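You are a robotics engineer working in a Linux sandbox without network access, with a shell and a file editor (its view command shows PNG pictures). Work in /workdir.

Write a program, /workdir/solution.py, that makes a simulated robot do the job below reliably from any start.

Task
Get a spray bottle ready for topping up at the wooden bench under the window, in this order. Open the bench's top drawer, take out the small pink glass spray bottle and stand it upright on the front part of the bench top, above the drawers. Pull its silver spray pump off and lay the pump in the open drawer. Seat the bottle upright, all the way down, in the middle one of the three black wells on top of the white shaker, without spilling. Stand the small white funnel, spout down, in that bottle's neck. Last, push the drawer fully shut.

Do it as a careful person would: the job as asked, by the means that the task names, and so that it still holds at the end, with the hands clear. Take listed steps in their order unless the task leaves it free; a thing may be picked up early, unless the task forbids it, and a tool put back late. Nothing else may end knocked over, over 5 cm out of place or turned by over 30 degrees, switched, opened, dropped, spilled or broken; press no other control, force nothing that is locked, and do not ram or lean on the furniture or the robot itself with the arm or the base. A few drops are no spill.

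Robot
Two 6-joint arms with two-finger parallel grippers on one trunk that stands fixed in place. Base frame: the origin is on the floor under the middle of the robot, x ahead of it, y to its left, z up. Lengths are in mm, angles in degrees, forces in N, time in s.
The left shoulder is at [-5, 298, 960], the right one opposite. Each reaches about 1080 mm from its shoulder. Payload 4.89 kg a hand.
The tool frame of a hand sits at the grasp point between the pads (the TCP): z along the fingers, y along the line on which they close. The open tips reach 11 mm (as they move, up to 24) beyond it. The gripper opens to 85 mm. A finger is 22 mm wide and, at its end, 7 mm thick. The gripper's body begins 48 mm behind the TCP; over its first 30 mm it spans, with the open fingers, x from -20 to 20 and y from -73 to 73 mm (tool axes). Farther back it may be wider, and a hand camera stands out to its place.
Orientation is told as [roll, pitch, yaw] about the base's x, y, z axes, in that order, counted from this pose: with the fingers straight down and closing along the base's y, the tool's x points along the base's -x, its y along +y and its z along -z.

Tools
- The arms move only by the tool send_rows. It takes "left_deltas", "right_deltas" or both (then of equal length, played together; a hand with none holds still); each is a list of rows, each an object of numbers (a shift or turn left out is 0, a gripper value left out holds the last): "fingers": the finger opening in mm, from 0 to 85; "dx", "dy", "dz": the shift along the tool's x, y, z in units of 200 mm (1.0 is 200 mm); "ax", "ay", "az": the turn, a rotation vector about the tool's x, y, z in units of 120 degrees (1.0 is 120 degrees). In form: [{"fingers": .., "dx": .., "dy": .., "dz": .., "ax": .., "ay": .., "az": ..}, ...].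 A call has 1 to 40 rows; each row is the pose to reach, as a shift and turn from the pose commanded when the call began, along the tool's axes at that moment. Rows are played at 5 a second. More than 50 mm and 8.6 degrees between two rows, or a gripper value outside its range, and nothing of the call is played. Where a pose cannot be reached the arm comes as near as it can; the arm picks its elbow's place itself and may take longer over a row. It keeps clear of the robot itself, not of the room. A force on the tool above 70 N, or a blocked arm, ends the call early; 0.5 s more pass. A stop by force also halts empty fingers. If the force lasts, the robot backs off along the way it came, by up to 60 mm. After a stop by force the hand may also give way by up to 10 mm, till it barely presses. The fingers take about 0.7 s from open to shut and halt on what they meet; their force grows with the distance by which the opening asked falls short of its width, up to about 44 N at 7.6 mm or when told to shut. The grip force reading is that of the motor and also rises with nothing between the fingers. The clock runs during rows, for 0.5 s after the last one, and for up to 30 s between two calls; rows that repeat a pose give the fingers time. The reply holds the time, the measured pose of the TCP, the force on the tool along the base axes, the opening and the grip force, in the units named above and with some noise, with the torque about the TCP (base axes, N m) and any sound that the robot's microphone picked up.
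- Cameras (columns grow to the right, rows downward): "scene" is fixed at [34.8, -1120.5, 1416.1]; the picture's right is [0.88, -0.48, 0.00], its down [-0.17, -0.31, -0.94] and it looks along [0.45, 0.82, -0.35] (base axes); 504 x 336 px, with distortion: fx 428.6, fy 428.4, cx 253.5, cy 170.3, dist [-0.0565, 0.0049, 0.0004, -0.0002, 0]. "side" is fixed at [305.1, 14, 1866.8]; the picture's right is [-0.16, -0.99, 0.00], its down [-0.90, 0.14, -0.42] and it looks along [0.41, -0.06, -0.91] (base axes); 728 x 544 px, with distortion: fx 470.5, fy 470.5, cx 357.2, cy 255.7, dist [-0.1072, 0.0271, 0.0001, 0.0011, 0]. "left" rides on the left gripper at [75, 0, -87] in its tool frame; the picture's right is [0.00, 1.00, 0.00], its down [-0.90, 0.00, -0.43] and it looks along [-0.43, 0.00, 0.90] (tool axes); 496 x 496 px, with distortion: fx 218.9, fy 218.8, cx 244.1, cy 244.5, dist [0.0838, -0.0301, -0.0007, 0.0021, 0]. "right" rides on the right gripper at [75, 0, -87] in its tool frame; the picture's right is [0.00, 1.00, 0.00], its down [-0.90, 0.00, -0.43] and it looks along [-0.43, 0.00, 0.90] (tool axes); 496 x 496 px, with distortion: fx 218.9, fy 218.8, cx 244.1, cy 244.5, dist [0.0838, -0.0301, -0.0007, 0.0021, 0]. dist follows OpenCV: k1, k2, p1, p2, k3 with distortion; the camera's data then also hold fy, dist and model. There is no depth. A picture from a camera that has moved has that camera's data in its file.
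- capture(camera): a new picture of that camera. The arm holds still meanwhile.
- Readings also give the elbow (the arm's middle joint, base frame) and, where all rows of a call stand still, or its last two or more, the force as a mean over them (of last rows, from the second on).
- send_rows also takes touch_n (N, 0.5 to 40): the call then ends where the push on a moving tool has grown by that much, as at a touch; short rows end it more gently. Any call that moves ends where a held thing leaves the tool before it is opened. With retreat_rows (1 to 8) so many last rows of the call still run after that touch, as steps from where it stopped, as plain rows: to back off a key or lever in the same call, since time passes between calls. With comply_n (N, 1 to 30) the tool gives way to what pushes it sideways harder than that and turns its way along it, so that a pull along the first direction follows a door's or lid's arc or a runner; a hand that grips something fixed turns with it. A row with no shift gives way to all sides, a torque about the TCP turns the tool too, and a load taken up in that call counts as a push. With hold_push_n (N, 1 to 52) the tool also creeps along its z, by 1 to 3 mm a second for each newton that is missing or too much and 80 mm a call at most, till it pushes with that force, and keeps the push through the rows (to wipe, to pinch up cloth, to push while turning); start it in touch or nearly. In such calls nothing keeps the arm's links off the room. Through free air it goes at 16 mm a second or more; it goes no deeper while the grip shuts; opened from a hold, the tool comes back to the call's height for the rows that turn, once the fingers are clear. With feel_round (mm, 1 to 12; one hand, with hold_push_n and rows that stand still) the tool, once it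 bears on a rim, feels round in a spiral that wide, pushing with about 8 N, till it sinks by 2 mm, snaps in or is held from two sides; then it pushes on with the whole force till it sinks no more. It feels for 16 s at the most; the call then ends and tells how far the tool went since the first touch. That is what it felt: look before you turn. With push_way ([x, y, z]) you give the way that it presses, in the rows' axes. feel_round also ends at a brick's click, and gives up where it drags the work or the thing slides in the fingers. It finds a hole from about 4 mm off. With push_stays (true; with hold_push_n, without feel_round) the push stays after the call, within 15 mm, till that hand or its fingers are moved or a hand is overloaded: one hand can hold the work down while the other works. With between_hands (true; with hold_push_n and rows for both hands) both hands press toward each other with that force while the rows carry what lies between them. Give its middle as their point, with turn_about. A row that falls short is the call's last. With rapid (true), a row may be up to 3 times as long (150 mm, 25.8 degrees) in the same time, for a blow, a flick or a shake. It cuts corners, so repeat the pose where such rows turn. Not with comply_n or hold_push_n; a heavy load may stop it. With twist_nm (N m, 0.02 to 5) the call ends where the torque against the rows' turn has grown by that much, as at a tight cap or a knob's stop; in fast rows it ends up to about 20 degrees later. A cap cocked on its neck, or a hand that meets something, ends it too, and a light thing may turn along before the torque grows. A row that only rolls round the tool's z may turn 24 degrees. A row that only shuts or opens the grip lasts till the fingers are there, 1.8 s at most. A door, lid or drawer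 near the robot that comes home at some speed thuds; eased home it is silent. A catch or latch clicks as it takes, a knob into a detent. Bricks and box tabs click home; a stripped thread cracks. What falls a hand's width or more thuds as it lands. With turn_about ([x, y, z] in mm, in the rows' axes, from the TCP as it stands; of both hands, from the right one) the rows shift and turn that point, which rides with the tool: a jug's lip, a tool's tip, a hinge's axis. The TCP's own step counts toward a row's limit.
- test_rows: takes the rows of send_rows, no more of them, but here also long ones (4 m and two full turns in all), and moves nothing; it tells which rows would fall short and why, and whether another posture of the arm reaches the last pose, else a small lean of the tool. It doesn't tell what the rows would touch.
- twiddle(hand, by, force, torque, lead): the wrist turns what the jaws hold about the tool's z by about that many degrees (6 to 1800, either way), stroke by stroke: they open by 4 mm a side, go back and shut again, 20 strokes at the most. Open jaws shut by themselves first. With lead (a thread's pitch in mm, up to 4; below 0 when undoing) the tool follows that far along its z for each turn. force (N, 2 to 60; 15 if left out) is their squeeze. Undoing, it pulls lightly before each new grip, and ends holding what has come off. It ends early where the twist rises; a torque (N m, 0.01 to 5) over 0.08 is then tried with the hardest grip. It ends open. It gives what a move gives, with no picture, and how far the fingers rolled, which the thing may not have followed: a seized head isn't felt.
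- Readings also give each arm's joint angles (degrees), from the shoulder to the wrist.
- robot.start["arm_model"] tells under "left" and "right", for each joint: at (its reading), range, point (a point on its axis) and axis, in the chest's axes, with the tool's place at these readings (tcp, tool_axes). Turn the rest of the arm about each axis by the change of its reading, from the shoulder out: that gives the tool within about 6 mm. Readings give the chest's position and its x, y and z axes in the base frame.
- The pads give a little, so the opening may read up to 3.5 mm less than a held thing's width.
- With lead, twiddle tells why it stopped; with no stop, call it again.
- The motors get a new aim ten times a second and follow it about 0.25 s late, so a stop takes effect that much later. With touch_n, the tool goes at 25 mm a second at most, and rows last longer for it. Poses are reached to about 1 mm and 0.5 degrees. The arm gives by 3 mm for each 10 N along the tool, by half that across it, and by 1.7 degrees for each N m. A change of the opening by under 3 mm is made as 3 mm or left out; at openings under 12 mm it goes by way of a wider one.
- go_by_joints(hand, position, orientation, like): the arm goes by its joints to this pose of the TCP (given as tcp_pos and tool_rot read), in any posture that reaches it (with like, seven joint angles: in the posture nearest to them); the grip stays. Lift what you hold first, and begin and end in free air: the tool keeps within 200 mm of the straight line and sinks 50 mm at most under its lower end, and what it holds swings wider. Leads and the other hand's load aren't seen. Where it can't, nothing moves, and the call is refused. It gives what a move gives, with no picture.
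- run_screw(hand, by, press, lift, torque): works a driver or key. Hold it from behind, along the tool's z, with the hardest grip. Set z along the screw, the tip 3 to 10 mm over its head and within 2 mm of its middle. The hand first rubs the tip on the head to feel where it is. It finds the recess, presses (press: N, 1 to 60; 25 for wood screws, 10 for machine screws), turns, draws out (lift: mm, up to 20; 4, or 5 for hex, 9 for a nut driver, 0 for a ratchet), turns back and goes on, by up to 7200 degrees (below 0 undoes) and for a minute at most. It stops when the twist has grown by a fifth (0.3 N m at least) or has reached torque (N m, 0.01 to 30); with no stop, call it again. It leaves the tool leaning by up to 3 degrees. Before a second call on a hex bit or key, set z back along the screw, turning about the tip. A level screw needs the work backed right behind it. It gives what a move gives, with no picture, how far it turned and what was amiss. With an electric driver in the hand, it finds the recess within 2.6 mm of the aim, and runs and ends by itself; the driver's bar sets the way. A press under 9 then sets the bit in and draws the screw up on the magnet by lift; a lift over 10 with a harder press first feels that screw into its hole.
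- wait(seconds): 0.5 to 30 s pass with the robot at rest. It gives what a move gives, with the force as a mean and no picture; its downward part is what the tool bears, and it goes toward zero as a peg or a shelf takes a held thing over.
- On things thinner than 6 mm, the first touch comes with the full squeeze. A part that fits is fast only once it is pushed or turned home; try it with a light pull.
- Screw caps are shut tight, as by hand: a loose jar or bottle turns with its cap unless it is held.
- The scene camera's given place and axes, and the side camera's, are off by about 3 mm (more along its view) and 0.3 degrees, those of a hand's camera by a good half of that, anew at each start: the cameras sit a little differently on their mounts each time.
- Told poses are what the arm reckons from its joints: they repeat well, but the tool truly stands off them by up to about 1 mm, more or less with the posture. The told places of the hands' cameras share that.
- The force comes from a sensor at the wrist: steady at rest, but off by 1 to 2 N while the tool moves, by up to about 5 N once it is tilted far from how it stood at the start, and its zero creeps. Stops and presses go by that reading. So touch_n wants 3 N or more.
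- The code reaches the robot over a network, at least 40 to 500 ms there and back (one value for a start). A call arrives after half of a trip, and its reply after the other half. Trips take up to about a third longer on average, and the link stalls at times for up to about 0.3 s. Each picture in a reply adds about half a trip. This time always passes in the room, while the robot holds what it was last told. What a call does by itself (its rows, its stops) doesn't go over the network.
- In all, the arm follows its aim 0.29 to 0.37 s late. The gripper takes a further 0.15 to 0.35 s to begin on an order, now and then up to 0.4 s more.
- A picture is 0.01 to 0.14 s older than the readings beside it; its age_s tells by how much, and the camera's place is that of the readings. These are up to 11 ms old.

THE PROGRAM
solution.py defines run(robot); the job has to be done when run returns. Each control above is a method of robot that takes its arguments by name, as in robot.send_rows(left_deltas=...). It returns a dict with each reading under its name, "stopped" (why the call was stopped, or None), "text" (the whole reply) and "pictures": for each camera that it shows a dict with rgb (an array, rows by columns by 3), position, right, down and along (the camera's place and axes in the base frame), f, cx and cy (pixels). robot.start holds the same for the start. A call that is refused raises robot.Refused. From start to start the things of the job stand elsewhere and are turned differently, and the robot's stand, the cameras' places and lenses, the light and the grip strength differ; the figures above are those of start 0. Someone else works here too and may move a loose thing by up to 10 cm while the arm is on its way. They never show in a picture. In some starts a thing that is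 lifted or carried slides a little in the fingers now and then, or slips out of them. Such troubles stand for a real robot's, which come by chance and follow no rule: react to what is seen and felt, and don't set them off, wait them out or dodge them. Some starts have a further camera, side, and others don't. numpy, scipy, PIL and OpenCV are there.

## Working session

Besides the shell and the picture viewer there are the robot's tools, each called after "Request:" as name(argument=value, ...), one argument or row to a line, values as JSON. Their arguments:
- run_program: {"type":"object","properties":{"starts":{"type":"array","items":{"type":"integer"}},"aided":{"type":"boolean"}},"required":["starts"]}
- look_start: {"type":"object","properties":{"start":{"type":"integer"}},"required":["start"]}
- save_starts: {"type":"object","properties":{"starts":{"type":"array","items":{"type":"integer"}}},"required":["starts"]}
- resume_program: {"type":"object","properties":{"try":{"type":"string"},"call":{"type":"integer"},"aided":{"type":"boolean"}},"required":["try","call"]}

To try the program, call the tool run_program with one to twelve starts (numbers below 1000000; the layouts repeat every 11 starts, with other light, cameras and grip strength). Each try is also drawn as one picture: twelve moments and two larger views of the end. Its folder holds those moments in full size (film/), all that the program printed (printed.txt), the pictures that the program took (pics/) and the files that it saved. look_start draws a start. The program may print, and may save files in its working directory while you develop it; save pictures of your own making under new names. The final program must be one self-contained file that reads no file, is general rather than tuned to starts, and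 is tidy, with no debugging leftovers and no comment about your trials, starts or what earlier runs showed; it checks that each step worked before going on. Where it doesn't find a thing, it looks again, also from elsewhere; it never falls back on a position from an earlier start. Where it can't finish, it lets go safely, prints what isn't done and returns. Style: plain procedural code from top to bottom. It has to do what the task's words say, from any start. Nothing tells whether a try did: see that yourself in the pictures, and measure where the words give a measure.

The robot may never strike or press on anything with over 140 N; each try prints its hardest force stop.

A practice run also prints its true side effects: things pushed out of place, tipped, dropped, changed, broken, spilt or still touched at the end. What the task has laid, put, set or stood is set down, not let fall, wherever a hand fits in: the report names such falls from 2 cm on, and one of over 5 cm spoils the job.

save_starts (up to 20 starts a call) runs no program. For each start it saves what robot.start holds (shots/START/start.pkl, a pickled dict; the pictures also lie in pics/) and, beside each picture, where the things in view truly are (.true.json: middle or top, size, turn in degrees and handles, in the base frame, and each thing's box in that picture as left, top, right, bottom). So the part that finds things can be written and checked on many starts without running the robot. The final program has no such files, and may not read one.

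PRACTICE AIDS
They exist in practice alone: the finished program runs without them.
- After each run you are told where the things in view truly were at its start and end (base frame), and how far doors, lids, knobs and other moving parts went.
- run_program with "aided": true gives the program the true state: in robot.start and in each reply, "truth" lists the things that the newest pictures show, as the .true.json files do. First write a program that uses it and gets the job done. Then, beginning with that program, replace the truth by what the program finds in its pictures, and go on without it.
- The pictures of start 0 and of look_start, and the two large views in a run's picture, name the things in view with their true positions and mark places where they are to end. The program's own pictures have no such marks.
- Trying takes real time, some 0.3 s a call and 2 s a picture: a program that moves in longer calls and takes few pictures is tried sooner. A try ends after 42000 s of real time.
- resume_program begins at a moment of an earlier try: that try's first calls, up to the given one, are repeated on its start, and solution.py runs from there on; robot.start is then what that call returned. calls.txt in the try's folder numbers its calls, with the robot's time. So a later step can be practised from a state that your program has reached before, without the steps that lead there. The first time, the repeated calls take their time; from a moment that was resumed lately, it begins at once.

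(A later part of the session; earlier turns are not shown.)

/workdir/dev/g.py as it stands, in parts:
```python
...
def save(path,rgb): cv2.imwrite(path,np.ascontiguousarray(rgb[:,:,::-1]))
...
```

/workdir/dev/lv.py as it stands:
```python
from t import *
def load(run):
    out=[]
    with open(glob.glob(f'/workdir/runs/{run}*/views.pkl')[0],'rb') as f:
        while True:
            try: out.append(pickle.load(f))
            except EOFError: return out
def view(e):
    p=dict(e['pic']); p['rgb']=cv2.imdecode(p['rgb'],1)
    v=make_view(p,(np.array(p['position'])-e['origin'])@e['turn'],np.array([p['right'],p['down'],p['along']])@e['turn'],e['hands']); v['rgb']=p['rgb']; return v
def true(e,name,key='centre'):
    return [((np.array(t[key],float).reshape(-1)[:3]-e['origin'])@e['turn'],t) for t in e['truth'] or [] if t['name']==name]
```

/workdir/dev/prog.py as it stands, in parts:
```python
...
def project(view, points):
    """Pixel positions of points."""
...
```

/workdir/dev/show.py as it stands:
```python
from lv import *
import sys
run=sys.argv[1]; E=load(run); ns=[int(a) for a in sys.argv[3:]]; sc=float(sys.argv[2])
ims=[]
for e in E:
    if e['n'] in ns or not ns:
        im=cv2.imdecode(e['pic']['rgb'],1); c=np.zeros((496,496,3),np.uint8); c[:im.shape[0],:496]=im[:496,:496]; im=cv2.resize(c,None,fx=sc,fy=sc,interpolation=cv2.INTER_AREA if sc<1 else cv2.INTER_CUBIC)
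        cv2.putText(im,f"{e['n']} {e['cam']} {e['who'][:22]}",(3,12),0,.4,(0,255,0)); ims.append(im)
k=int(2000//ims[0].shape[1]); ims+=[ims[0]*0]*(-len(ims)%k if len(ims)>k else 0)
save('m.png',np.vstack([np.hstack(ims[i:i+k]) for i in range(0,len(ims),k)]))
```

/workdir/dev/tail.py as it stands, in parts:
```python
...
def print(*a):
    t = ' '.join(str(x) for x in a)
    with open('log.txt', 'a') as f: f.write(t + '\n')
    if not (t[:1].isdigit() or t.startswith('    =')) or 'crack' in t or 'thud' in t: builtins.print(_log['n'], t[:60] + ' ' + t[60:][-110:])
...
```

Request:
run_program(
  starts=[0,1,2,3,4,6],
  aided=true,
)

```text
start 0: the program ran to its end; ended at 324 s after 162 calls; force stops 0; side effects: small funnel is still touched; picture: runs/019_start0/film.png
truly, at the start (base frame, mm): top closure drawer middle [843.0, -200.0, 756.0], slid to 0.0 (shut 0.0, open 354.0); bottling bench front top [710.0, -70.0, 900.0], turned -90.0 degrees; shaker middle well top [920.0, -110.0, 984.0], turned -90.0 degrees; funnel middle [723.0, 230.0, 926.0], turned -170.0 degrees; spray flacon middle [690.0, -320.0, 937.0], turned 180.0 degrees; spray pump middle [759.0, -373.0, 919.0], turned -90.0 degrees
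truly, at the end (base frame, mm): top closure drawer middle [508.0, -200.0, 756.0], slid to 335.5 (shut 0.0, open 354.0); spray flacon middle [920.0, -108.0, 1021.0], turned -179.0 degrees; bottling bench front top [710.0, -70.0, 900.0], turned -90.0 degrees; top closure drawer inside top [491.0, -200.0, 717.0], turned -90.0 degrees; shaker middle well top [920.0, -110.0, 984.0], turned -90.0 degrees; funnel middle [918.0, -106.0, 1084.0], turned 119.0 degrees; shaker tray middle [920.0, -110.0, 997.0], slid to -0.3 (shut 0.0, open 12.0); shaker middle [920.0, -110.0, 935.0], turned -90.0 degrees; shaker speed dial middle [800.0, -185.0, 938.0], turned to 0.0 degrees (shut 0.0, open 180.0); piston filler dose dial middle [900.0, 175.0, 985.0], turned to 90.0 degrees (shut 0.0, open 180.0); shaker plug middle [1128.0, -150.0, 995.0], turned -90.0 degrees; piston filler middle [880.0, 220.0, 1060.0], turned -90.0 degrees; shaker cord middle [1086.0, -133.0, 919.0]; batch beaker middle [980.0, -330.0, 948.0], turned -90.0 degrees; piston filler lever middle [894.0, 286.0, 1209.0], turned to -0.0 degrees (shut 0.0, open 65.0); spray flacon middle [690.0, -320.0, 937.0], turned 180.0 degrees
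truly, parts that move: top closure drawer slides from 0 (shut) to 354 (open) mm: 0 at the start, 0 to 335.5 on the way, 335.5 at the end; laser engraver door turns from 0 (shut) to 110 (open) degrees: 0 at the start, 0 to 0 on the way, 0 at the end; shaker speed dial turns from 0 (shut) to 180 (open) degrees: 0 at the start, 0 to 0 on the way, 0 at the end; shaker tray slides from 0 (shut) to 12 (open) mm: 0 at the start, -0.3 to 0 on the way, -0.3 at the end; middle closure drawer slides from 0 (shut) to 354 (open) mm: 0 at the start, 0 to 0 on the way, 0 at the end; piston filler dose dial turns from 0 (shut) to 180 (open) degrees: 90 at the start, 90 to 90 on the way, 90 at the end; piston filler lever turns from 0 (shut) to 65 (open) degrees: -0 at the start, -0 to -0 on the way, -0 at the end; air rinser valve plate slides from 0 (shut) to 5 (open) mm: -0 at the start, -0 to -0 on the way, -0 at the end
159 TROUBLE place_funnel the spout did not go into the neck

start 1: the program ran to its end; ended at 448 s after 184 calls; force stops 0; side effects: none; picture: runs/019_start1/film.png
truly, at the start (base frame, mm): top closure drawer middle [893.0, -250.0, 756.0], slid to 0.0 (shut 0.0, open 354.0); bottling bench front top [760.0, -120.0, 900.0], turned -90.0 degrees; shaker middle well top [970.0, -160.0, 984.0], turned -90.0 degrees; funnel middle [775.0, 22.0, 926.0], turned 28.0 degrees; spray flacon middle [740.0, -370.0, 937.0], turned -180.0 degrees; spray pump middle [809.0, -422.0, 919.0], turned -90.0 degrees; laser engraver door middle [819.0, -641.0, 1039.0], turned to 0.0 degrees (shut 0.0, open 110.0)
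truly, at the end (base frame, mm): top closure drawer middle [893.0, -250.0, 756.0], slid to 0.0 (shut 0.0, open 354.0); spray flacon middle [970.0, -162.0, 1021.0], turned 179.0 degrees; bottling bench front top [760.0, -120.0, 900.0], turned -90.0 degrees; shaker middle well top [970.0, -160.0, 984.0], turned -90.0 degrees; funnel middle [973.0, -163.0, 1062.0], turned -20.0 degrees; spray flacon middle [740.0, 300.0, 937.0], turned -180.0 degrees; spray pump middle [719.0, 437.0, 919.0], turned -90.0 degrees
truly, parts that move: top closure drawer slides from 0 (shut) to 354 (open) mm: 0 at the start, 0 to 337.7 on the way, 0 at the end; laser engraver door turns from 0 (shut) to 110 (open) degrees: 0 at the start, 0 to 0 on the way, 0 at the end; shaker speed dial turns from 0 (shut) to 180 (open) degrees: 0 at the start, 0 to 0 on the way, 0 at the end; shaker tray slides from 0 (shut) to 12 (open) mm: 0 at the start, 0 to 0 on the way, 0 at the end; middle closure drawer slides from 0 (shut) to 354 (open) mm: 0 at the start, 0 to 0 on the way, 0 at the end; piston filler dose dial turns from 0 (shut) to 180 (open) degrees: 90 at the start, 90 to 90 on the way, 90 at the end; piston filler lever turns from 0 (shut) to 65 (open) degrees: -0 at the start, -0 to -0 on the way, -0 at the end; air rinser valve plate slides from 0 (shut) to 5 (open) mm: -0 at the start, -0 to -0 on the way, -0 at the end
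178 178 slide_drawer<shut_drawer l t432.7 [-25.6  16.9 804.3] F[ -23.1   3.6  -1.7] w9.6/21.5 >> ['heard: thud']

start 2: the program ran to its end; ended at 208 s after 97 calls; force stops 0; side effects: filled is still touched; picture: runs/019_start2/film.png
truly, at the start (base frame, mm): top closure drawer middle [843.0, -200.0, 756.0], slid to 0.0 (shut 0.0, open 354.0); bottling bench front top [710.0, -70.0, 900.0], turned -90.0 degrees; shaker middle well top [920.0, -110.0, 984.0], turned -90.0 degrees; funnel middle [711.0, 92.0, 926.0], turned 52.0 degrees; spray flacon middle [690.0, -320.0, 937.0], turned -180.0 degrees
truly, at the end (base frame, mm): top closure drawer middle [508.0, -200.0, 756.0], slid to 335.3 (shut 0.0, open 354.0); spray flacon middle [684.0, -139.0, 937.0], turned 175.0 degrees; bottling bench front top [710.0, -70.0, 900.0], turned -90.0 degrees; top closure drawer inside top [491.0, -200.0, 717.0], turned -90.0 degrees; shaker middle well top [920.0, -110.0, 984.0], turned -90.0 degrees; funnel middle [711.0, 92.0, 926.0], turned 52.0 degrees; shaker speed dial middle [800.0, -185.0, 938.0], turned to 0.0 degrees (shut 0.0, open 180.0); spray flacon middle [690.0, -320.0, 937.0], turned -180.0 degrees; shaker tray middle [920.0, -110.0, 997.0], slid to 0.0 (shut 0.0, open 12.0); spray pump middle [759.0, -372.0, 919.0], turned -90.0 degrees; shaker middle [920.0, -110.0, 935.0], turned -90.0 degrees; piston filler dose dial middle [900.0, 175.0, 985.0], turned to 90.0 degrees (shut 0.0, open 180.0); piston filler middle [880.0, 220.0, 1060.0], turned -90.0 degrees; spare cap middle [505.0, -140.0, 731.0], turned 180.0 degrees; piston filler lever middle [894.0, 286.0, 1209.0], turned to -0.0 degrees (shut 0.0, open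 65.0); spare cap middle [506.0, -199.0, 731.0], turned -180.0 degrees
truly, parts that move: top closure drawer slides from 0 (shut) to 354 (open) mm: 0 at the start, 0 to 335.3 on the way, 335.3 at the end; laser engraver door turns from 0 (shut) to 110 (open) degrees: 0 at the start, 0 to 0 on the way, 0 at the end; shaker speed dial turns from 0 (shut) to 180 (open) degrees: 0 at the start, 0 to 0 on the way, 0 at the end; shaker tray slides from 0 (shut) to 12 (open) mm: 0 at the start, 0 to 0 on the way, 0 at the end; middle closure drawer slides from 0 (shut) to 354 (open) mm: 0 at the start, 0 to 0 on the way, 0 at the end; piston filler dose dial turns from 0 (shut) to 180 (open) degrees: 90 at the start, 90 to 90 on the way, 90 at the end; piston filler lever turns from 0 (shut) to 65 (open) degrees: -0 at the start, -0 to -0 on the way, -0 at the end
94 TROUBLE seat_bottle the right hand was stopped: stopped in r ow 6 (right hand): the held thing left the tool; the commanded pose is now the measured one

start 3: the program ran to its end; ended at 375 s after 160 calls; force stops 0; side effects: small funnel is still touched; picture: runs/019_start3/film.png
truly, at the start (base frame, mm): top closure drawer middle [843.0, -200.0, 756.0], slid to 0.0 (shut 0.0, open 354.0); bottling bench front top [710.0, -70.0, 900.0], turned -90.0 degrees; shaker middle well top [920.0, -110.0, 984.0], turned -90.0 degrees; funnel middle [672.0, 139.0, 926.0], turned 144.0 degrees; spray flacon middle [690.0, -320.0, 937.0], turned -180.0 degrees; spray pump middle [759.0, -372.0, 919.0], turned -90.0 degrees; spray flacon middle [690.0, 350.0, 937.0], turned -180.0 degrees; laser engraver door middle [769.0, -591.0, 1039.0], turned to 0.0 degrees (shut 0.0, open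 110.0)
truly, at the end (base frame, mm): top closure drawer middle [506.0, -200.0, 756.0], slid to 337.7 (shut 0.0, open 354.0); spray flacon middle [920.0, -109.0, 1021.0], turned -179.0 degrees; bottling bench front top [710.0, -70.0, 900.0], turned -90.0 degrees; top closure drawer inside top [489.0, -200.0, 717.0], turned -90.0 degrees; shaker middle well top [920.0, -110.0, 984.0], turned -90.0 degrees; funnel middle [922.0, -120.0, 1091.0], turned -107.0 degrees; shaker tray middle [920.0, -110.0, 997.0], slid to -0.0 (shut 0.0, open 12.0); shaker middle [920.0, -110.0, 935.0], turned -90.0 degrees; shaker speed dial middle [800.0, -185.0, 938.0], turned to 0.0 degrees (shut 0.0, open 180.0); piston filler dose dial middle [900.0, 175.0, 985.0], turned to 90.0 degrees (shut 0.0, open 180.0); shaker plug middle [1128.0, -150.0, 995.0], turned -90.0 degrees; piston filler middle [880.0, 220.0, 1060.0], turned -90.0 degrees; shaker cord middle [1086.0, -132.0, 919.0]; batch beaker middle [980.0, -330.0, 948.0], turned -90.0 degrees; piston filler lever middle [894.0, 286.0, 1209.0], turned to -0.0 degrees (shut 0.0, open 65.0); spray flacon middle [690.0, -320.0, 937.0], turned -180.0 degrees
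truly, parts that move: top closure drawer slides from 0 (shut) to 354 (open) mm: 0 at the start, 0 to 337.7 on the way, 337.7 at the end; laser engraver door turns from 0 (shut) to 110 (open) degrees: 0 at the start, 0 to 0 on the way, 0 at the end; shaker speed dial turns from 0 (shut) to 180 (open) degrees: 0 at the start, 0 to 0 on the way, 0 at the end; shaker tray slides from 0 (shut) to 12 (open) mm: 0 at the start, 0 to 0 on the way, -0 at the end; middle closure drawer slides from 0 (shut) to 354 (open) mm: 0 at the start, 0 to 0 on the way, 0 at the end; piston filler dose dial turns from 0 (shut) to 180 (open) degrees: 90 at the start, 90 to 90 on the way, 90 at the end; piston filler lever turns from 0 (shut) to 65 (open) degrees: -0 at the start, -0 to -0 on the way, -0 at the end; air rinser valve plate slides from 0 (shut) to 5 (open) mm: -0 at the start, -0 to -0 on the way, -0 at the end
157 TROUBLE place_funnel the spout does not come over the neck

start 4: the program ran to its end; ended at 429 s after 176 calls; force stops 0; side effects: none; picture: runs/019_start4/film.png
truly, at the start (base frame, mm): top closure drawer middle [893.0, -250.0, 756.0], slid to 0.0 (shut 0.0, open 354.0); bottling bench front top [760.0, -120.0, 900.0], turned -90.0 degrees; shaker middle well top [970.0, -160.0, 984.0], turned -90.0 degrees; funnel middle [739.0, 140.0, 926.0], turned -98.0 degrees; spray flacon middle [740.0, -370.0, 937.0], turned -180.0 degrees; spray pump middle [809.0, -422.0, 919.0], turned -90.0 degrees; spray flacon middle [740.0, 300.0, 937.0], turned -180.0 degrees
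truly, at the end (base frame, mm): top closure drawer middle [893.0, -250.0, 756.0], slid to 0.0 (shut 0.0, open 354.0); spray flacon middle [965.0, -158.0, 1021.0], turned 169.0 degrees; bottling bench front top [760.0, -120.0, 900.0], turned -90.0 degrees; shaker middle well top [970.0, -158.0, 984.0], turned -90.0 degrees; funnel middle [1150.0, -127.0, 917.0], turned 17.0 degrees; spray flacon middle [740.0, 300.0, 937.0], turned -180.0 degrees; spray pump middle [719.0, 437.0, 919.0], turned -90.0 degrees
truly, parts that move: top closure drawer slides from 0 (shut) to 354 (open) mm: 0 at the start, 0 to 337 on the way, 0 at the end; shaker speed dial turns from 0 (shut) to 180 (open) degrees: 0 at the start, 0 to 0 on the way, 0 at the end; shaker tray slides from 0 (shut) to 12 (open) mm: 0 at the start, -2 to 0 on the way, -2 at the end; middle closure drawer slides from 0 (shut) to 354 (open) mm: 0 at the start, 0 to 0 on the way, 0 at the end; piston filler dose dial turns from 0 (shut) to 180 (open) degrees: 90 at the start, 90 to 90 on the way, 90 at the end; piston filler lever turns from 0 (shut) to 65 (open) degrees: -0 at the start, -0 to -0 on the way, -0 at the end; air rinser valve plate slides from 0 (shut) to 5 (open) mm: -0 at the start, -0 to -0 on the way, -0 at the end
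170 170 slide_drawer<shut_drawer l t414.4 [-25.2  16.8 803.2] F[ -26.2   8.5   0.5] w9.6/40.9 >> ['heard: thud']

start 6: the program ran to its end; ended at 312 s after 160 calls; force stops 0; side effects: small funnel is still touched; picture: runs/019_start6/film.png
truly, at the start (base frame, mm): top closure drawer middle [843.0, -200.0, 756.0], slid to 0.0 (shut 0.0, open 354.0); bottling bench front top [710.0, -70.0, 900.0], turned -90.0 degrees; shaker middle well top [920.0, -110.0, 984.0], turned -90.0 degrees; funnel middle [674.0, 130.0, 926.0], turned -44.0 degrees; spray flacon middle [690.0, -320.0, 937.0], turned -180.0 degrees
truly, at the end (base frame, mm): top closure drawer middle [507.0, -200.0, 756.0], slid to 335.9 (shut 0.0, open 354.0); spray flacon middle [920.0, -114.0, 1021.0], turned 179.0 degrees; bottling bench front top [710.0, -70.0, 900.0], turned -90.0 degrees; top closure drawer inside top [490.0, -200.0, 717.0], turned -90.0 degrees; shaker middle well top [920.0, -110.0, 984.0], turned -90.0 degrees; funnel middle [922.0, -109.0, 1091.0], turned 56.0 degrees; shaker tray middle [920.0, -110.0, 997.0], slid to -0.0 (shut 0.0, open 12.0); shaker middle [920.0, -110.0, 935.0], turned -90.0 degrees; shaker speed dial middle [800.0, -185.0, 938.0], turned to 0.0 degrees (shut 0.0, open 180.0); piston filler dose dial middle [900.0, 175.0, 985.0], turned to 90.0 degrees (shut 0.0, open 180.0); shaker plug middle [1128.0, -150.0, 995.0], turned -90.0 degrees; piston filler middle [880.0, 220.0, 1060.0], turned -90.0 degrees; shaker cord middle [1086.0, -132.0, 919.0]; batch beaker middle [980.0, -330.0, 948.0], turned -90.0 degrees; piston filler lever middle [894.0, 286.0, 1209.0], turned to -0.0 degrees (shut 0.0, open 65.0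); spray flacon middle [690.0, -320.0, 937.0], turned -180.0 degrees
truly, parts that move: top closure drawer slides from 0 (shut) to 354 (open) mm: 0 at the start, 0 to 335.9 on the way, 335.9 at the end; laser engraver door turns from 0 (shut) to 110 (open) degrees: 0 at the start, 0 to 0 on the way, 0 at the end; shaker speed dial turns from 0 (shut) to 180 (open) degrees: 0 at the start, 0 to 0 on the way, 0 at the end; shaker tray slides from 0 (shut) to 12 (open) mm: 0 at the start, 0 to 0 on the way, -0 at the end; middle closure drawer slides from 0 (shut) to 354 (open) mm: 0 at the start, 0 to 0 on the way, 0 at the end; piston filler dose dial turns from 0 (shut) to 180 (open) degrees: 90 at the start, 90 to 90 on the way, 90 at the end; piston filler lever turns from 0 (shut) to 65 (open) degrees: -0 at the start, -0 to -0 on the way, -0 at the end; air rinser valve plate slides from 0 (shut) to 5 (open) mm: -0 at the start, -0 to -0 on the way, -0 at the end
157 TROUBLE place_funnel the spout does not come over the neck
```

```bash
cd /workdir/dev && for s in 0 3; do echo == $s; grep -n "hand_over\|place_funnel" ../runs/019_start$s/log.txt | sed -E 's/^[0-9]+://; s/<place_funnel//; s/ t[0-9]+\.[0-9]//; s/ \([0-9.]+s\)//; s/ +/ /g' | grep -v "take_funnel\|park\|find_funnel" | cut -c1-200; done
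```

```text
== 0
123 hand_over l [ 93.8 435.4 1024.2] F[ 0.1 -0.5 -0.6] w7.6/34.9
124 hand_over l [ 74.3 260.4 1029.4] F[-0.6 -0.2 -0.1] w7.6/34.6
125 hand_over l [ 85.1 232.5 1036.7] F[ 0.7 -0.1 -1.2] w7.6/34.3
126 hand_over l [ 85.4 212.6 1005.5] F[ 0.9 -0.2 -1.6] w7.6/34.7
127 hand_over r [ 54.7 30.1 1144.8] F[-0.9 -1.6 0.2] w22.1/0.0 other F[ 1. -0.6 -0.7] w7.6/34.8
128 hand_over r [ 85.1 84.9 1055.4] F[-2.5 -3.1 0.5] w22.1/0.0 other F[ 0.7 -0.5 -1. ] w7.6/35.0
129 hand_over PIC left flacon [ 289.5 93.1 1021. ] y-179.0 t0 | funnel [ 89.7 185.5 1001. ] y-2.0 t83
130 hand_over PIC right flacon [ 289.5 93.1 1021. ] y-179.0 t0 | funnel [ 89.7 185.5 1000. ] y-2.0 t83
 = held hand_over [ 84.1 160.5 997.9] axis [-0.0, 0.996, 0.091] score 0.65
131 hand_over r [ 85.5 124.9 1040. ] F[-2.2 -3.1 0.8] w22.1/0.0 other F[ 1. -0.8 -1.1] w7.6/34.2
132 hand_over r [ 85. 145.8 1027.5] F[-2.6 -3.1 0.5] w22.1/0.1 other F[ 0.3 -0.4 -1.2] w7.6/34.8
133 grip<hand_over r [ 85. 145.8 1027.6] F[-2.6 -3.3 0.3] w13.2/0.1 other F[ 0.4 -0.6 -1.4] w7.6/34.4
134 grip<hand_over r [ 85. 146.1 1027.8] F[-1.5 -2.4 0.6] w5.2/42.0 other F[ 0.7 -0.8 -2. ] w7.6/35.4
135 grip<hand_over l [ 85.4 212.6 1005.6] F[ 0.8 -0.8 -1.6] w25.6/0.1 other F[-2.3 -2.9 0.3] w5.2/41.0
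136 back_off<hand_over l [ 85. 275.7 1035.2] F[ 0.3 -0.6 -1.3] w25.6/0.0 other F[-2. -3.1 0.1] w5.2/40.8
139 place_funnel r [ 85.1 145.7 1087.7] F[-2.3 -2.7 -0.2] w5.2/41.6
140 place_funnel r [ 130.6 95. 1147.8] F[-0.5 -0.6 -1.3] w5.2/40.8
141 watch_well l [ 201.6 229.2 1196.8] F[-1.3 0.4 -0.6] w19.9/0.0 other F[ 0.3 -1.1 -1.7] w5.2/41.0
142 watch_well l [ 262.1 189.8 1166.4] F[-1.2 0.2 -0.3] w19.9/0.1 other F[ 0.3 -0.4 -1.1] w5.2/40.9
143 place_funnel r [ 257.4 88.8 1142.4] F[-0.4 -0.5 -0.9] w5.2/41.5 other F[-1.5 0.3 -0.2] w19.9/0.1
144 place_funnel PIC left flacon [ 289.5 93.1 1021. ] y-179.0 t0 | funnel [ 287.5 99.1 1106. ] y119.0 t175
 = best_fit aligned [-0.5 -0.3] score 0.40
 = refine aligned [-0.6 0.1] score 0.66
145 place_funnel PIC right flacon [ 289.5 93.1 1021. ] y-179.0 t0 | funnel [ 287.5 99.1 1106. ] y119.0 t175
 = best_fit aligned [-1. 2.1] score 0.46
 = refine aligned [-1.4 1.8] score 0.64
 = held place_funnel [ 286.5 98.3 1131.2] axis [-0.021, 0.112, -0.993] score 0.45
 = closest place_funnel [ 286.5 98.3 1131. ] axis [-0.004, 0.123, -0.992] score 0.46
146 place_funnel r [ 259.7 87.6 1131. ] F[ 0.3 -0.3 -1. ] w5.2/41.0 other F[-1.4 0.2 -0.2] w19.9/0.0
147 place_funnel PIC left flacon [ 289.5 93.1 1021. ] y-179.0 t0 | funnel [ 289.5 93.1 1094. ] y119.0 t173
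 = best_fit aligned [-0.7 0.4] score 0.40
 = refine aligned [-0.6 0.1] score 0.66
148 place_funnel PIC right flacon [ 289.5 93.1 1021. ] y-179.0 t0 | funnel [ 289.5 93.1 1094. ] y119.0 t173
 = best_fit aligned [-1.4 2.4] score 0.42
 = refine aligned [-1.4 2.2] score 0.54
 = held place_funnel [ 288.3 96.9 1120.8] axis [0.004, -0.023, -1.0] score 0.48
 = closest place_funnel [ 288.2 96.7 1120.8] axis [0.032, -0.018, -0.999] score 0.50
149 place_funnel r [ 260.2 85.9 1127.3] F[ 0.4 -0.1 -1.2] w5.2/41.1 other F[-0.7 0.1 0. ] w19.9/0.0
150 place_funnel PIC left flacon [ 289.5 93.1 1021. ] y-179.0 t0 | funnel [ 289.5 92.1 1089. ] y119.0 t175
 = best_fit aligned [-0.6 0.1] score 0.39
 = refine aligned [-0.6 0.1] score 0.65
151 place_funnel PIC right flacon [ 289.5 93.1 1021. ] y-179.0 t0 | funnel [ 289.5 92.1 1089. ] y119.0 t175
 = best_fit aligned [-2.1 1.9] score 0.38
 = refine aligned [-2.3 1.6] score 0.48
 = held place_funnel [ 290.4 91.1 1115.7] axis [0.015, -0.054, -0.998] score 0.51
 = closest place_funnel [ 289.4 91.1 1115.7] axis [0.045, -0.027, -0.999] score 0.52
152 place_funnel r [ 260. 89.9 1129.9] F[-0.1 -0.6 -1.1] w5.2/40.8 other F[-1. 0.1 -0.2] w19.9/0.0
153 place_funnel PIC left flacon [ 289.5 93.1 1021. ] y-179.0 t0 | funnel [ 287.5 97.1 1091. ] y119.0 t177
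 = best_fit aligned [-0.6 0.4] score 0.41
 = refine aligned [-0.6 0.1] score 0.66
154 place_funnel PIC right flacon [ 289.5 93.1 1021. ] y-179.0 t0 | funnel [ 287.5 97.1 1091. ] y119.0 t177
 = best_fit aligned [-1.2 2.2] score 0.41
 = refine aligned [-1.4 2.3] score 0.51
 = held place_funnel [ 288.4 95.7 1116.9] axis [-0.003, 0.008, -1.0] score 0.57
 = closest place_funnel [ 288.4 95.5 1116.8] axis [0.002, 0.013, -1.0] score 0.57
155 place_funnel r [ 260.6 88.2 1126.5] F[ 0. -0.2 -1.1] w5.2/41.1 other F[-0.8 0. -0.1] w19.9/0.1
156 lower r [ 260.2 88.1 1123.2] F[-0.2 -0.7 -0.2] w5.2/41.1 other F[-0.8 0.3 0.1] w19.9/0.1 >> ["stopped in row 5 (right hand): the force on the tool changed by as much as was asked; the commanded po
157 lower r [ 259.9 88.1 1123. ] F[ 0.1 -0.6 -0.2] w5.2/41.0 other F[-1. 0.2 0. ] w19.9/0.1 >> ["stopped in row 3 (right hand): the force on the tool changed by as much as was asked; the commanded pos
158 place_funnel PIC left flacon [ 289.5 93.1 1021. ] y-179.0 t0 | funnel [ 287.5 95.1 1084. ] y119.0 t177
159 place_funnel PIC right flacon [ 289.5 93.1 1021. ] y-179.0 t0 | funnel [ 287.5 95.1 1084. ] y119.0 t177
TROUBLE place_funnel the spout did not go into the neck
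== 3
123 hand_over l [ 42.6 336. 1024. ] F[0.5 0. 1.2] w7.6/34.1
124 hand_over l [ 74.6 260.1 1029.8] F[-0.7 0.4 1.1] w7.6/34.0
125 hand_over l [ 85. 233.8 1036.3] F[-2. -1. 3.5] w7.6/34.4
126 hand_over l [ 84.5 213.4 1005.9] F[-2.3 -1.1 2.6] w7.6/33.9
127 hand_over r [ 55.7 29.4 1145.2] F[-1.2 -0.8 0. ] w22.0/0.1 other F[-1.7 -1. 3. ] w7.6/33.8
128 hand_over r [ 85.5 84.9 1055.6] F[-2.3 -1.7 0.5] w22.0/0.0 other F[-2. -0.8 3.2] w7.6/33.7
129 hand_over PIC left flacon [ 290.3 92.6 1021. ] y-179.0 t0 | funnel [ 81.2 185.4 1002. ] y-177.0 t83
130 hand_over PIC right flacon [ 290.3 92.6 1021. ] y-179.0 t0 | funnel [ 81.2 185.4 1002. ] y-177.0 t83
 = held hand_over [ 85.4 159.8 998.4] axis [-0.003, 0.995, 0.098] score 0.70
131 hand_over r [ 84.4 123.2 1039.8] F[-1.5 -1.7 1.2] w22.0/0.0 other F[-1.9 -0.8 3.3] w7.6/34.6
132 hand_over r [ 84.4 144.6 1027.6] F[-2.1 -1.3 0.8] w22.0/0.0 other F[-1.9 -0.5 2.7] w7.6/34.3
133 grip<hand_over r [ 84.4 144.6 1027.6] F[-2. -1.4 0.7] w12.8/0.1 other F[-2.3 -0.4 3.2] w7.6/34.3
134 grip<hand_over r [ 84.4 144.6 1027.7] F[-2.3 -1.2 1.4] w5.6/37.5 other F[-2. -0.9 2.8] w7.6/34.3
135 grip<hand_over l [ 84.5 213.4 1005.8] F[-2.1 -0.8 2.9] w25.6/0.0 other F[-1.7 -1.3 0.7] w5.2/37.9
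136 back_off<hand_over l [ 84.4 276.9 1036.2] F[-2.3 -1.3 2.9] w25.6/0.0 other F[-1.8 -1.1 0.8] w5.2/37.4
139 place_funnel r [ 84.3 144.6 1087.2] F[-1.8 -1.1 0.3] w5.2/36.6
140 place_funnel r [ 130.3 94.7 1148.8] F[ 0.2 -0.7 -0.6] w5.2/37.4
141 watch_well l [ 204.4 230.8 1197.7] F[ 0.3 -0.9 2.7] w19.6/0.0 other F[ 0.3 -1. -0.5] w5.2/37.1
142 watch_well l [ 265.3 191. 1167.1] F[-0.1 -0.8 3. ] w19.6/0.1 other F[ 0.5 -1.1 -0.8] w5.2/37.4
143 place_funnel r [ 259.7 88.1 1142.8] F[ 0.4 -1.1 -0.6] w5.2/37.4 other F[ 0. -1.2 3.3] w19.6/0.2
144 place_funnel PIC left flacon [ 290.3 92.6 1021. ] y-179.0 t0 | funnel [ 292.3 90.6 1106. ] y-107.0 t174
 = best_fit aligned [0.5 1.1] score 0.34
 = refine aligned [0.5 0.4] score 0.61
145 place_funnel PIC right flacon [ 290.3 92.6 1021. ] y-179.0 t0 | funnel [ 291.3 90.6 1106. ] y-107.0 t175
 = best_fit aligned [0.3 0.3] score 0.46
 = refine aligned [-0.3 0.4] score 0.65
 = held place_funnel [ 284.7 108.8 1134.4] axis [-0.015, 0.097, -0.995] score 0.38
 = closest place_funnel [ 284.5 108.7 1134.7] axis [-0.025, 0.087, -0.996] score 0.39
146 place_funnel r [ 265.1 73.4 1128.2] F[ 0.8 -0.8 0. ] w5.2/36.7 other F[ 0.3 -1.5 3.2] w19.6/0.2
147 place_funnel PIC left flacon [ 290.3 92.6 1021. ] y-179.0 t0 | funnel [ 298.3 72.6 1092. ] y-107.0 t174
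 = best_fit aligned [0.5 1.2] score 0.35
 = refine aligned [0.6 0.4] score 0.61
148 place_funnel PIC right flacon [ 290.3 92.6 1021. ] y-179.0 t0 | funnel [ 298.3 72.6 1092. ] y-107.0 t174
 = best_fit aligned [-3.3 0.6] score 0.31
 = refine aligned [-3.3 0.6] score 0.28
 = held place_funnel [ 302.8 80. 1115.5] axis [0.031, -0.215, -0.976] score 0.40
 = closest place_funnel [ 302.5 80.2 1115.3] axis [0.039, -0.218, -0.975] score 0.40
149 place_funnel r [ 253.4 83.7 1128.7] F[ 0.4 -1. -0.3] w5.2/37.1 other F[ 0.3 -1.5 3.2] w19.6/0.0
150 place_funnel PIC left flacon [ 290.3 92.6 1021. ] y-179.0 t0 | funnel [ 284.3 90.6 1092. ] y-108.0 t169
 = best_fit aligned [0.6 0.5] score 0.35
 = refine aligned [0.6 0.5] score 0.60
151 place_funnel PIC right flacon [ 290.3 92.6 1021. ] y-179.0 t0 | funnel [ 285.3 90.6 1092. ] y-108.0 t169
 = best_fit aligned [-0.1 0.7] score 0.47
 = refine aligned [-0.2 0.4] score 0.66
 = held place_funnel [ 288.4 90.7 1117.9] axis [-0.027, 0.167, -0.986] score 0.44
 = closest place_funnel [ 288.9 91.3 1117.6] axis [-0.034, 0.164, -0.986] score 0.44
152 place_funnel r [ 254.5 87.6 1127.3] F[ 0.7 -1.5 -0.3] w5.2/37.0 other F[ 0.1 -1.1 3. ] w19.6/0.0
153 place_funnel PIC left flacon [ 290.3 92.6 1021. ] y-179.0 t0 | funnel [ 287.3 88.6 1091. ] y-107.0 t174
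 = best_fit aligned [0.4 1.2] score 0.35
 = refine aligned [0.6 0.4] score 0.60
154 place_funnel PIC right flacon [ 290.3 92.6 1021. ] y-179.0 t0 | funnel [ 287.3 88.6 1091. ] y-107.0 t174
 = best_fit aligned [-0.7 0.6] score 0.43
 = refine aligned [-0.9 0.4] score 0.62
 = held place_funnel [ 286.6 95.3 1119.3] axis [-0.064, 0.229, -0.971] score 0.46
 = closest place_funnel [ 286.4 95.7 1119.2] axis [-0.053, 0.203, -0.978] score 0.47
155 place_funnel r [ 257.8 87.2 1124.6] F[ 0.8 -1. -0.2] w5.2/36.0 other F[ 0.6 -1.4 3.1] w19.6/0.0
156 place_funnel PIC left flacon [ 290.3 92.6 1021. ] y-179.0 t0 | funnel [ 292.3 81.6 1091. ] y-107.0 t167
 = best_fit aligned [0.6 1.1] score 0.35
 = refine aligned [0.6 0.9] score 0.60
157 place_funnel PIC right flacon [ 290.3 92.6 1021. ] y-179.0 t0 | funnel [ 292.3 81.6 1091. ] y-107.0 t167
 = best_fit aligned [0.2 0.8] score 0.35
 = refine aligned [-0.4 0.6] score 0.40
 = held place_funnel [ 288.1 100.2 1117. ] axis [0.056, -0.187, -0.981] score 0.47
 = closest place_funnel [ 288.1 100.2 1117. ] axis [0.056, -0.187, -0.981] score 0.47
TROUBLE place_funnel the spout does not come over the neck
```

```bash
cd /workdir/dev && python show.py 019_start3 1.3 144 145 150 151 153 154
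```

```text
(no output)
```

View /workdir/dev/m.png

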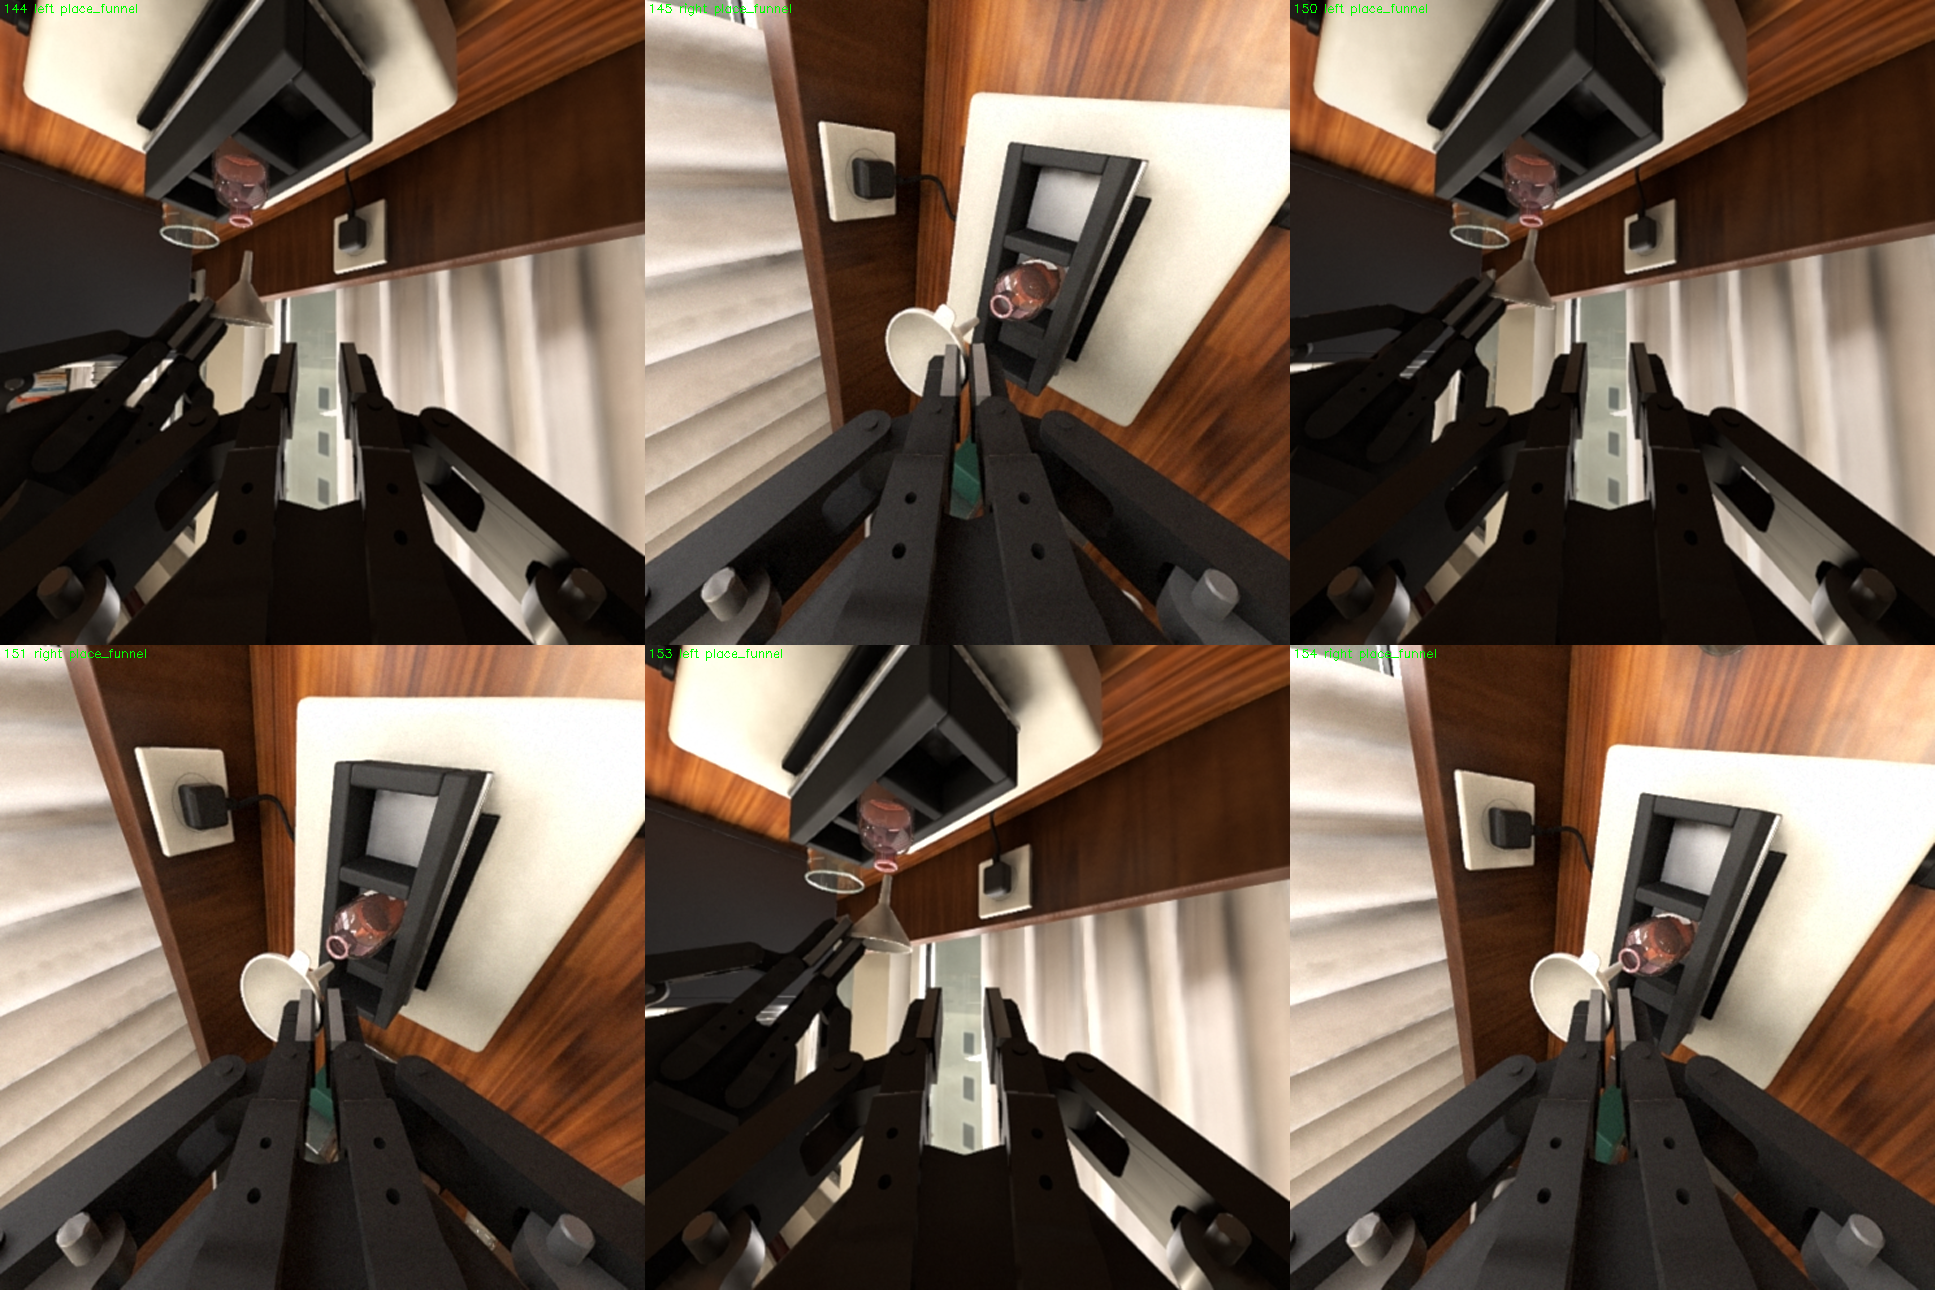

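```bash
cd /workdir/dev && cat t.py | head -40; cat > f1.py <<'EOF'
from lv import *
import sys
E={e['n']:e for e in load(sys.argv[1])}
ns=[int(a) for a in sys.argv[2:]]
ims=[]
for n in ns:
    e=E[n]; v=view(e); c,t=true(e,'funnel')[0]
    print(n,t)
    p=project(v,c[None])[0]; x0,y0=int(p[0])-60,int(p[1])-60
    im=v['rgb'][y0:y0+120,x0:x0+120]; im=cv2.resize(im,None,fx=5,fy=5,interpolation=cv2.INTER_CUBIC)
    ims.append(im)
k=3; ims+=[ims[0]*0]*(-len(ims)%k)
save('m.png',np.vstack([np.hstack(ims[i:i+k]) for i in range(0,len(ims),k)]))
EOF
python f1.py 019_start3 144 145 148 150 151 157
```

```text
import g
from g import load_pic,Rc,save,plane_img,grid
from prog import *
import time,glob,json,pickle
np.set_printoptions(precision=2,suppress=True,linewidth=160)
def own(p,w):
    R=Rc(p); Rt=np.array([[0,1,0],[-.9,0,-.43],[-.43,0,.9]]); Rt=unit(Rt); Q=R.T@Rt; return [(p['position']-Q@[75,0,-87],Q,w)]
def V(f,w=85): p=load_pic(f); return make_view(p,p['position'],Rc(p),own(p,w))
def rep(tag,score,L,steps,true):
    t=time.time(); P,s=peaks(score,L); p,v=best_fit(score,L,steps); far=np.linalg.norm((P-p)[:,:2],axis=1)>12
    print(tag,'err',p-true,'score %.2f'%v,'next',s[far][:2],'%.1fs'%(time.time()-t))
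A=np.arange
if __name__=='__main__':
    for i in range(0,20,4):
        vs=[V(f'../shots/{i}/pics/000_{h}.png') for h in ('left','right')]
        H=[t for f in glob.glob(f'../shots/{i}/pics/*.true.json') for t in json.load(open(f))['things'] if 'drawer' in t['name']][0]['handles'][0]
        rep(f'handle {i}',lambda p:handle_score(vs,p),lattice(A(420,850,4),A(-550,250,8),798,around(0,12,6)),[2,2,0,.5],np.r_[H,0])
    r='../runs/007_start0/pics/'; O=np.array([630,-200,0.])
    for ns,z,tr in ((['023_right','026_right'],717,[530,-218]),(['028_right'],717,[530,-218]),(['042_right'],900,[681,-140]),(['045_right'],900,[681,-140]),(['047_right'],900,[681,-140])):
        vs=[V(r+n+'.png',70) for n in ns]; rep(ns,lambda p:closed_bottle_score(vs,p),lattice(A(-100,100,3)+tr[0],A(-100,100,3)+tr[1],z),[1,1,0],tr+[z])
    for ns,z,tr in ((['084_left'],900,[680,-138]),(['090_right'],900,[680,-138]),(['093_right'],900,[680,-138]),(['067_right'],900,[680,-138]),(['146_right'],984,[921,-109]),(['150_left'],984,[921,-109]),(['113_left'],984,[921,-109])):
        vs=[V(r+n+'.png',70) for n in ns]; rep(ns,lambda p:open_bottle_score(vs,p),lattice(A(-100,100,3)+tr[0],A(-100,100,3)+tr[1],z),[1,1,0],tr+[z])
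    vs=[V(r+n+'.png') for n in ('023_right','026_right')]
    for v in vs: v['origin']=v['origin']-O
    state['handle']=np.array([-338,0,798]); t=time.time(); print(pump_spot(vs),time.time()-t)
    for f in ((-100,-18),(-100,150),(-240,0),(-40,0),(-240,-150)): print(f,axes_from_above(np.r_[f,717.])[:,[0,2]].T.tolist())
144 {'name': 'funnel', 'centre': [922.0, -111.0, 1106.0], 'size': [57.0, 48.0, 52.0], 'yaw': -107.0, 'tilt': 174, 'foot_top_z': [1077.0, 1136.0]}
145 {'name': 'funnel', 'centre': [921.0, -111.0, 1106.0], 'size': [57.0, 48.0, 52.0], 'yaw': -107.0, 'tilt': 175, 'foot_top_z': [1076.0, 1136.0]}
148 {'name': 'funnel', 'centre': [928.0, -129.0, 1092.0], 'size': [57.0, 48.0, 52.0], 'yaw': -107.0, 'tilt': 174, 'foot_top_z': [1064.0, 1121.0]}
150 {'name': 'funnel', 'centre': [914.0, -111.0, 1092.0], 'size': [57.0, 48.0, 52.0], 'yaw': -108.0, 'tilt': 169, 'foot_top_z': [1061.0, 1124.0]}
151 {'name': 'funnel', 'centre': [915.0, -111.0, 1092.0], 'size': [57.0, 48.0, 52.0], 'yaw': -108.0, 'tilt': 169, 'foot_top_z': [1061.0, 1124.0]}
157 {'name': 'funnel', 'centre': [922.0, -120.0, 1091.0], 'size': [57.0, 48.0, 52.0], 'yaw': -107.0, 'tilt': 167, 'foot_top_z': [1057.0, 1125.0]}
```

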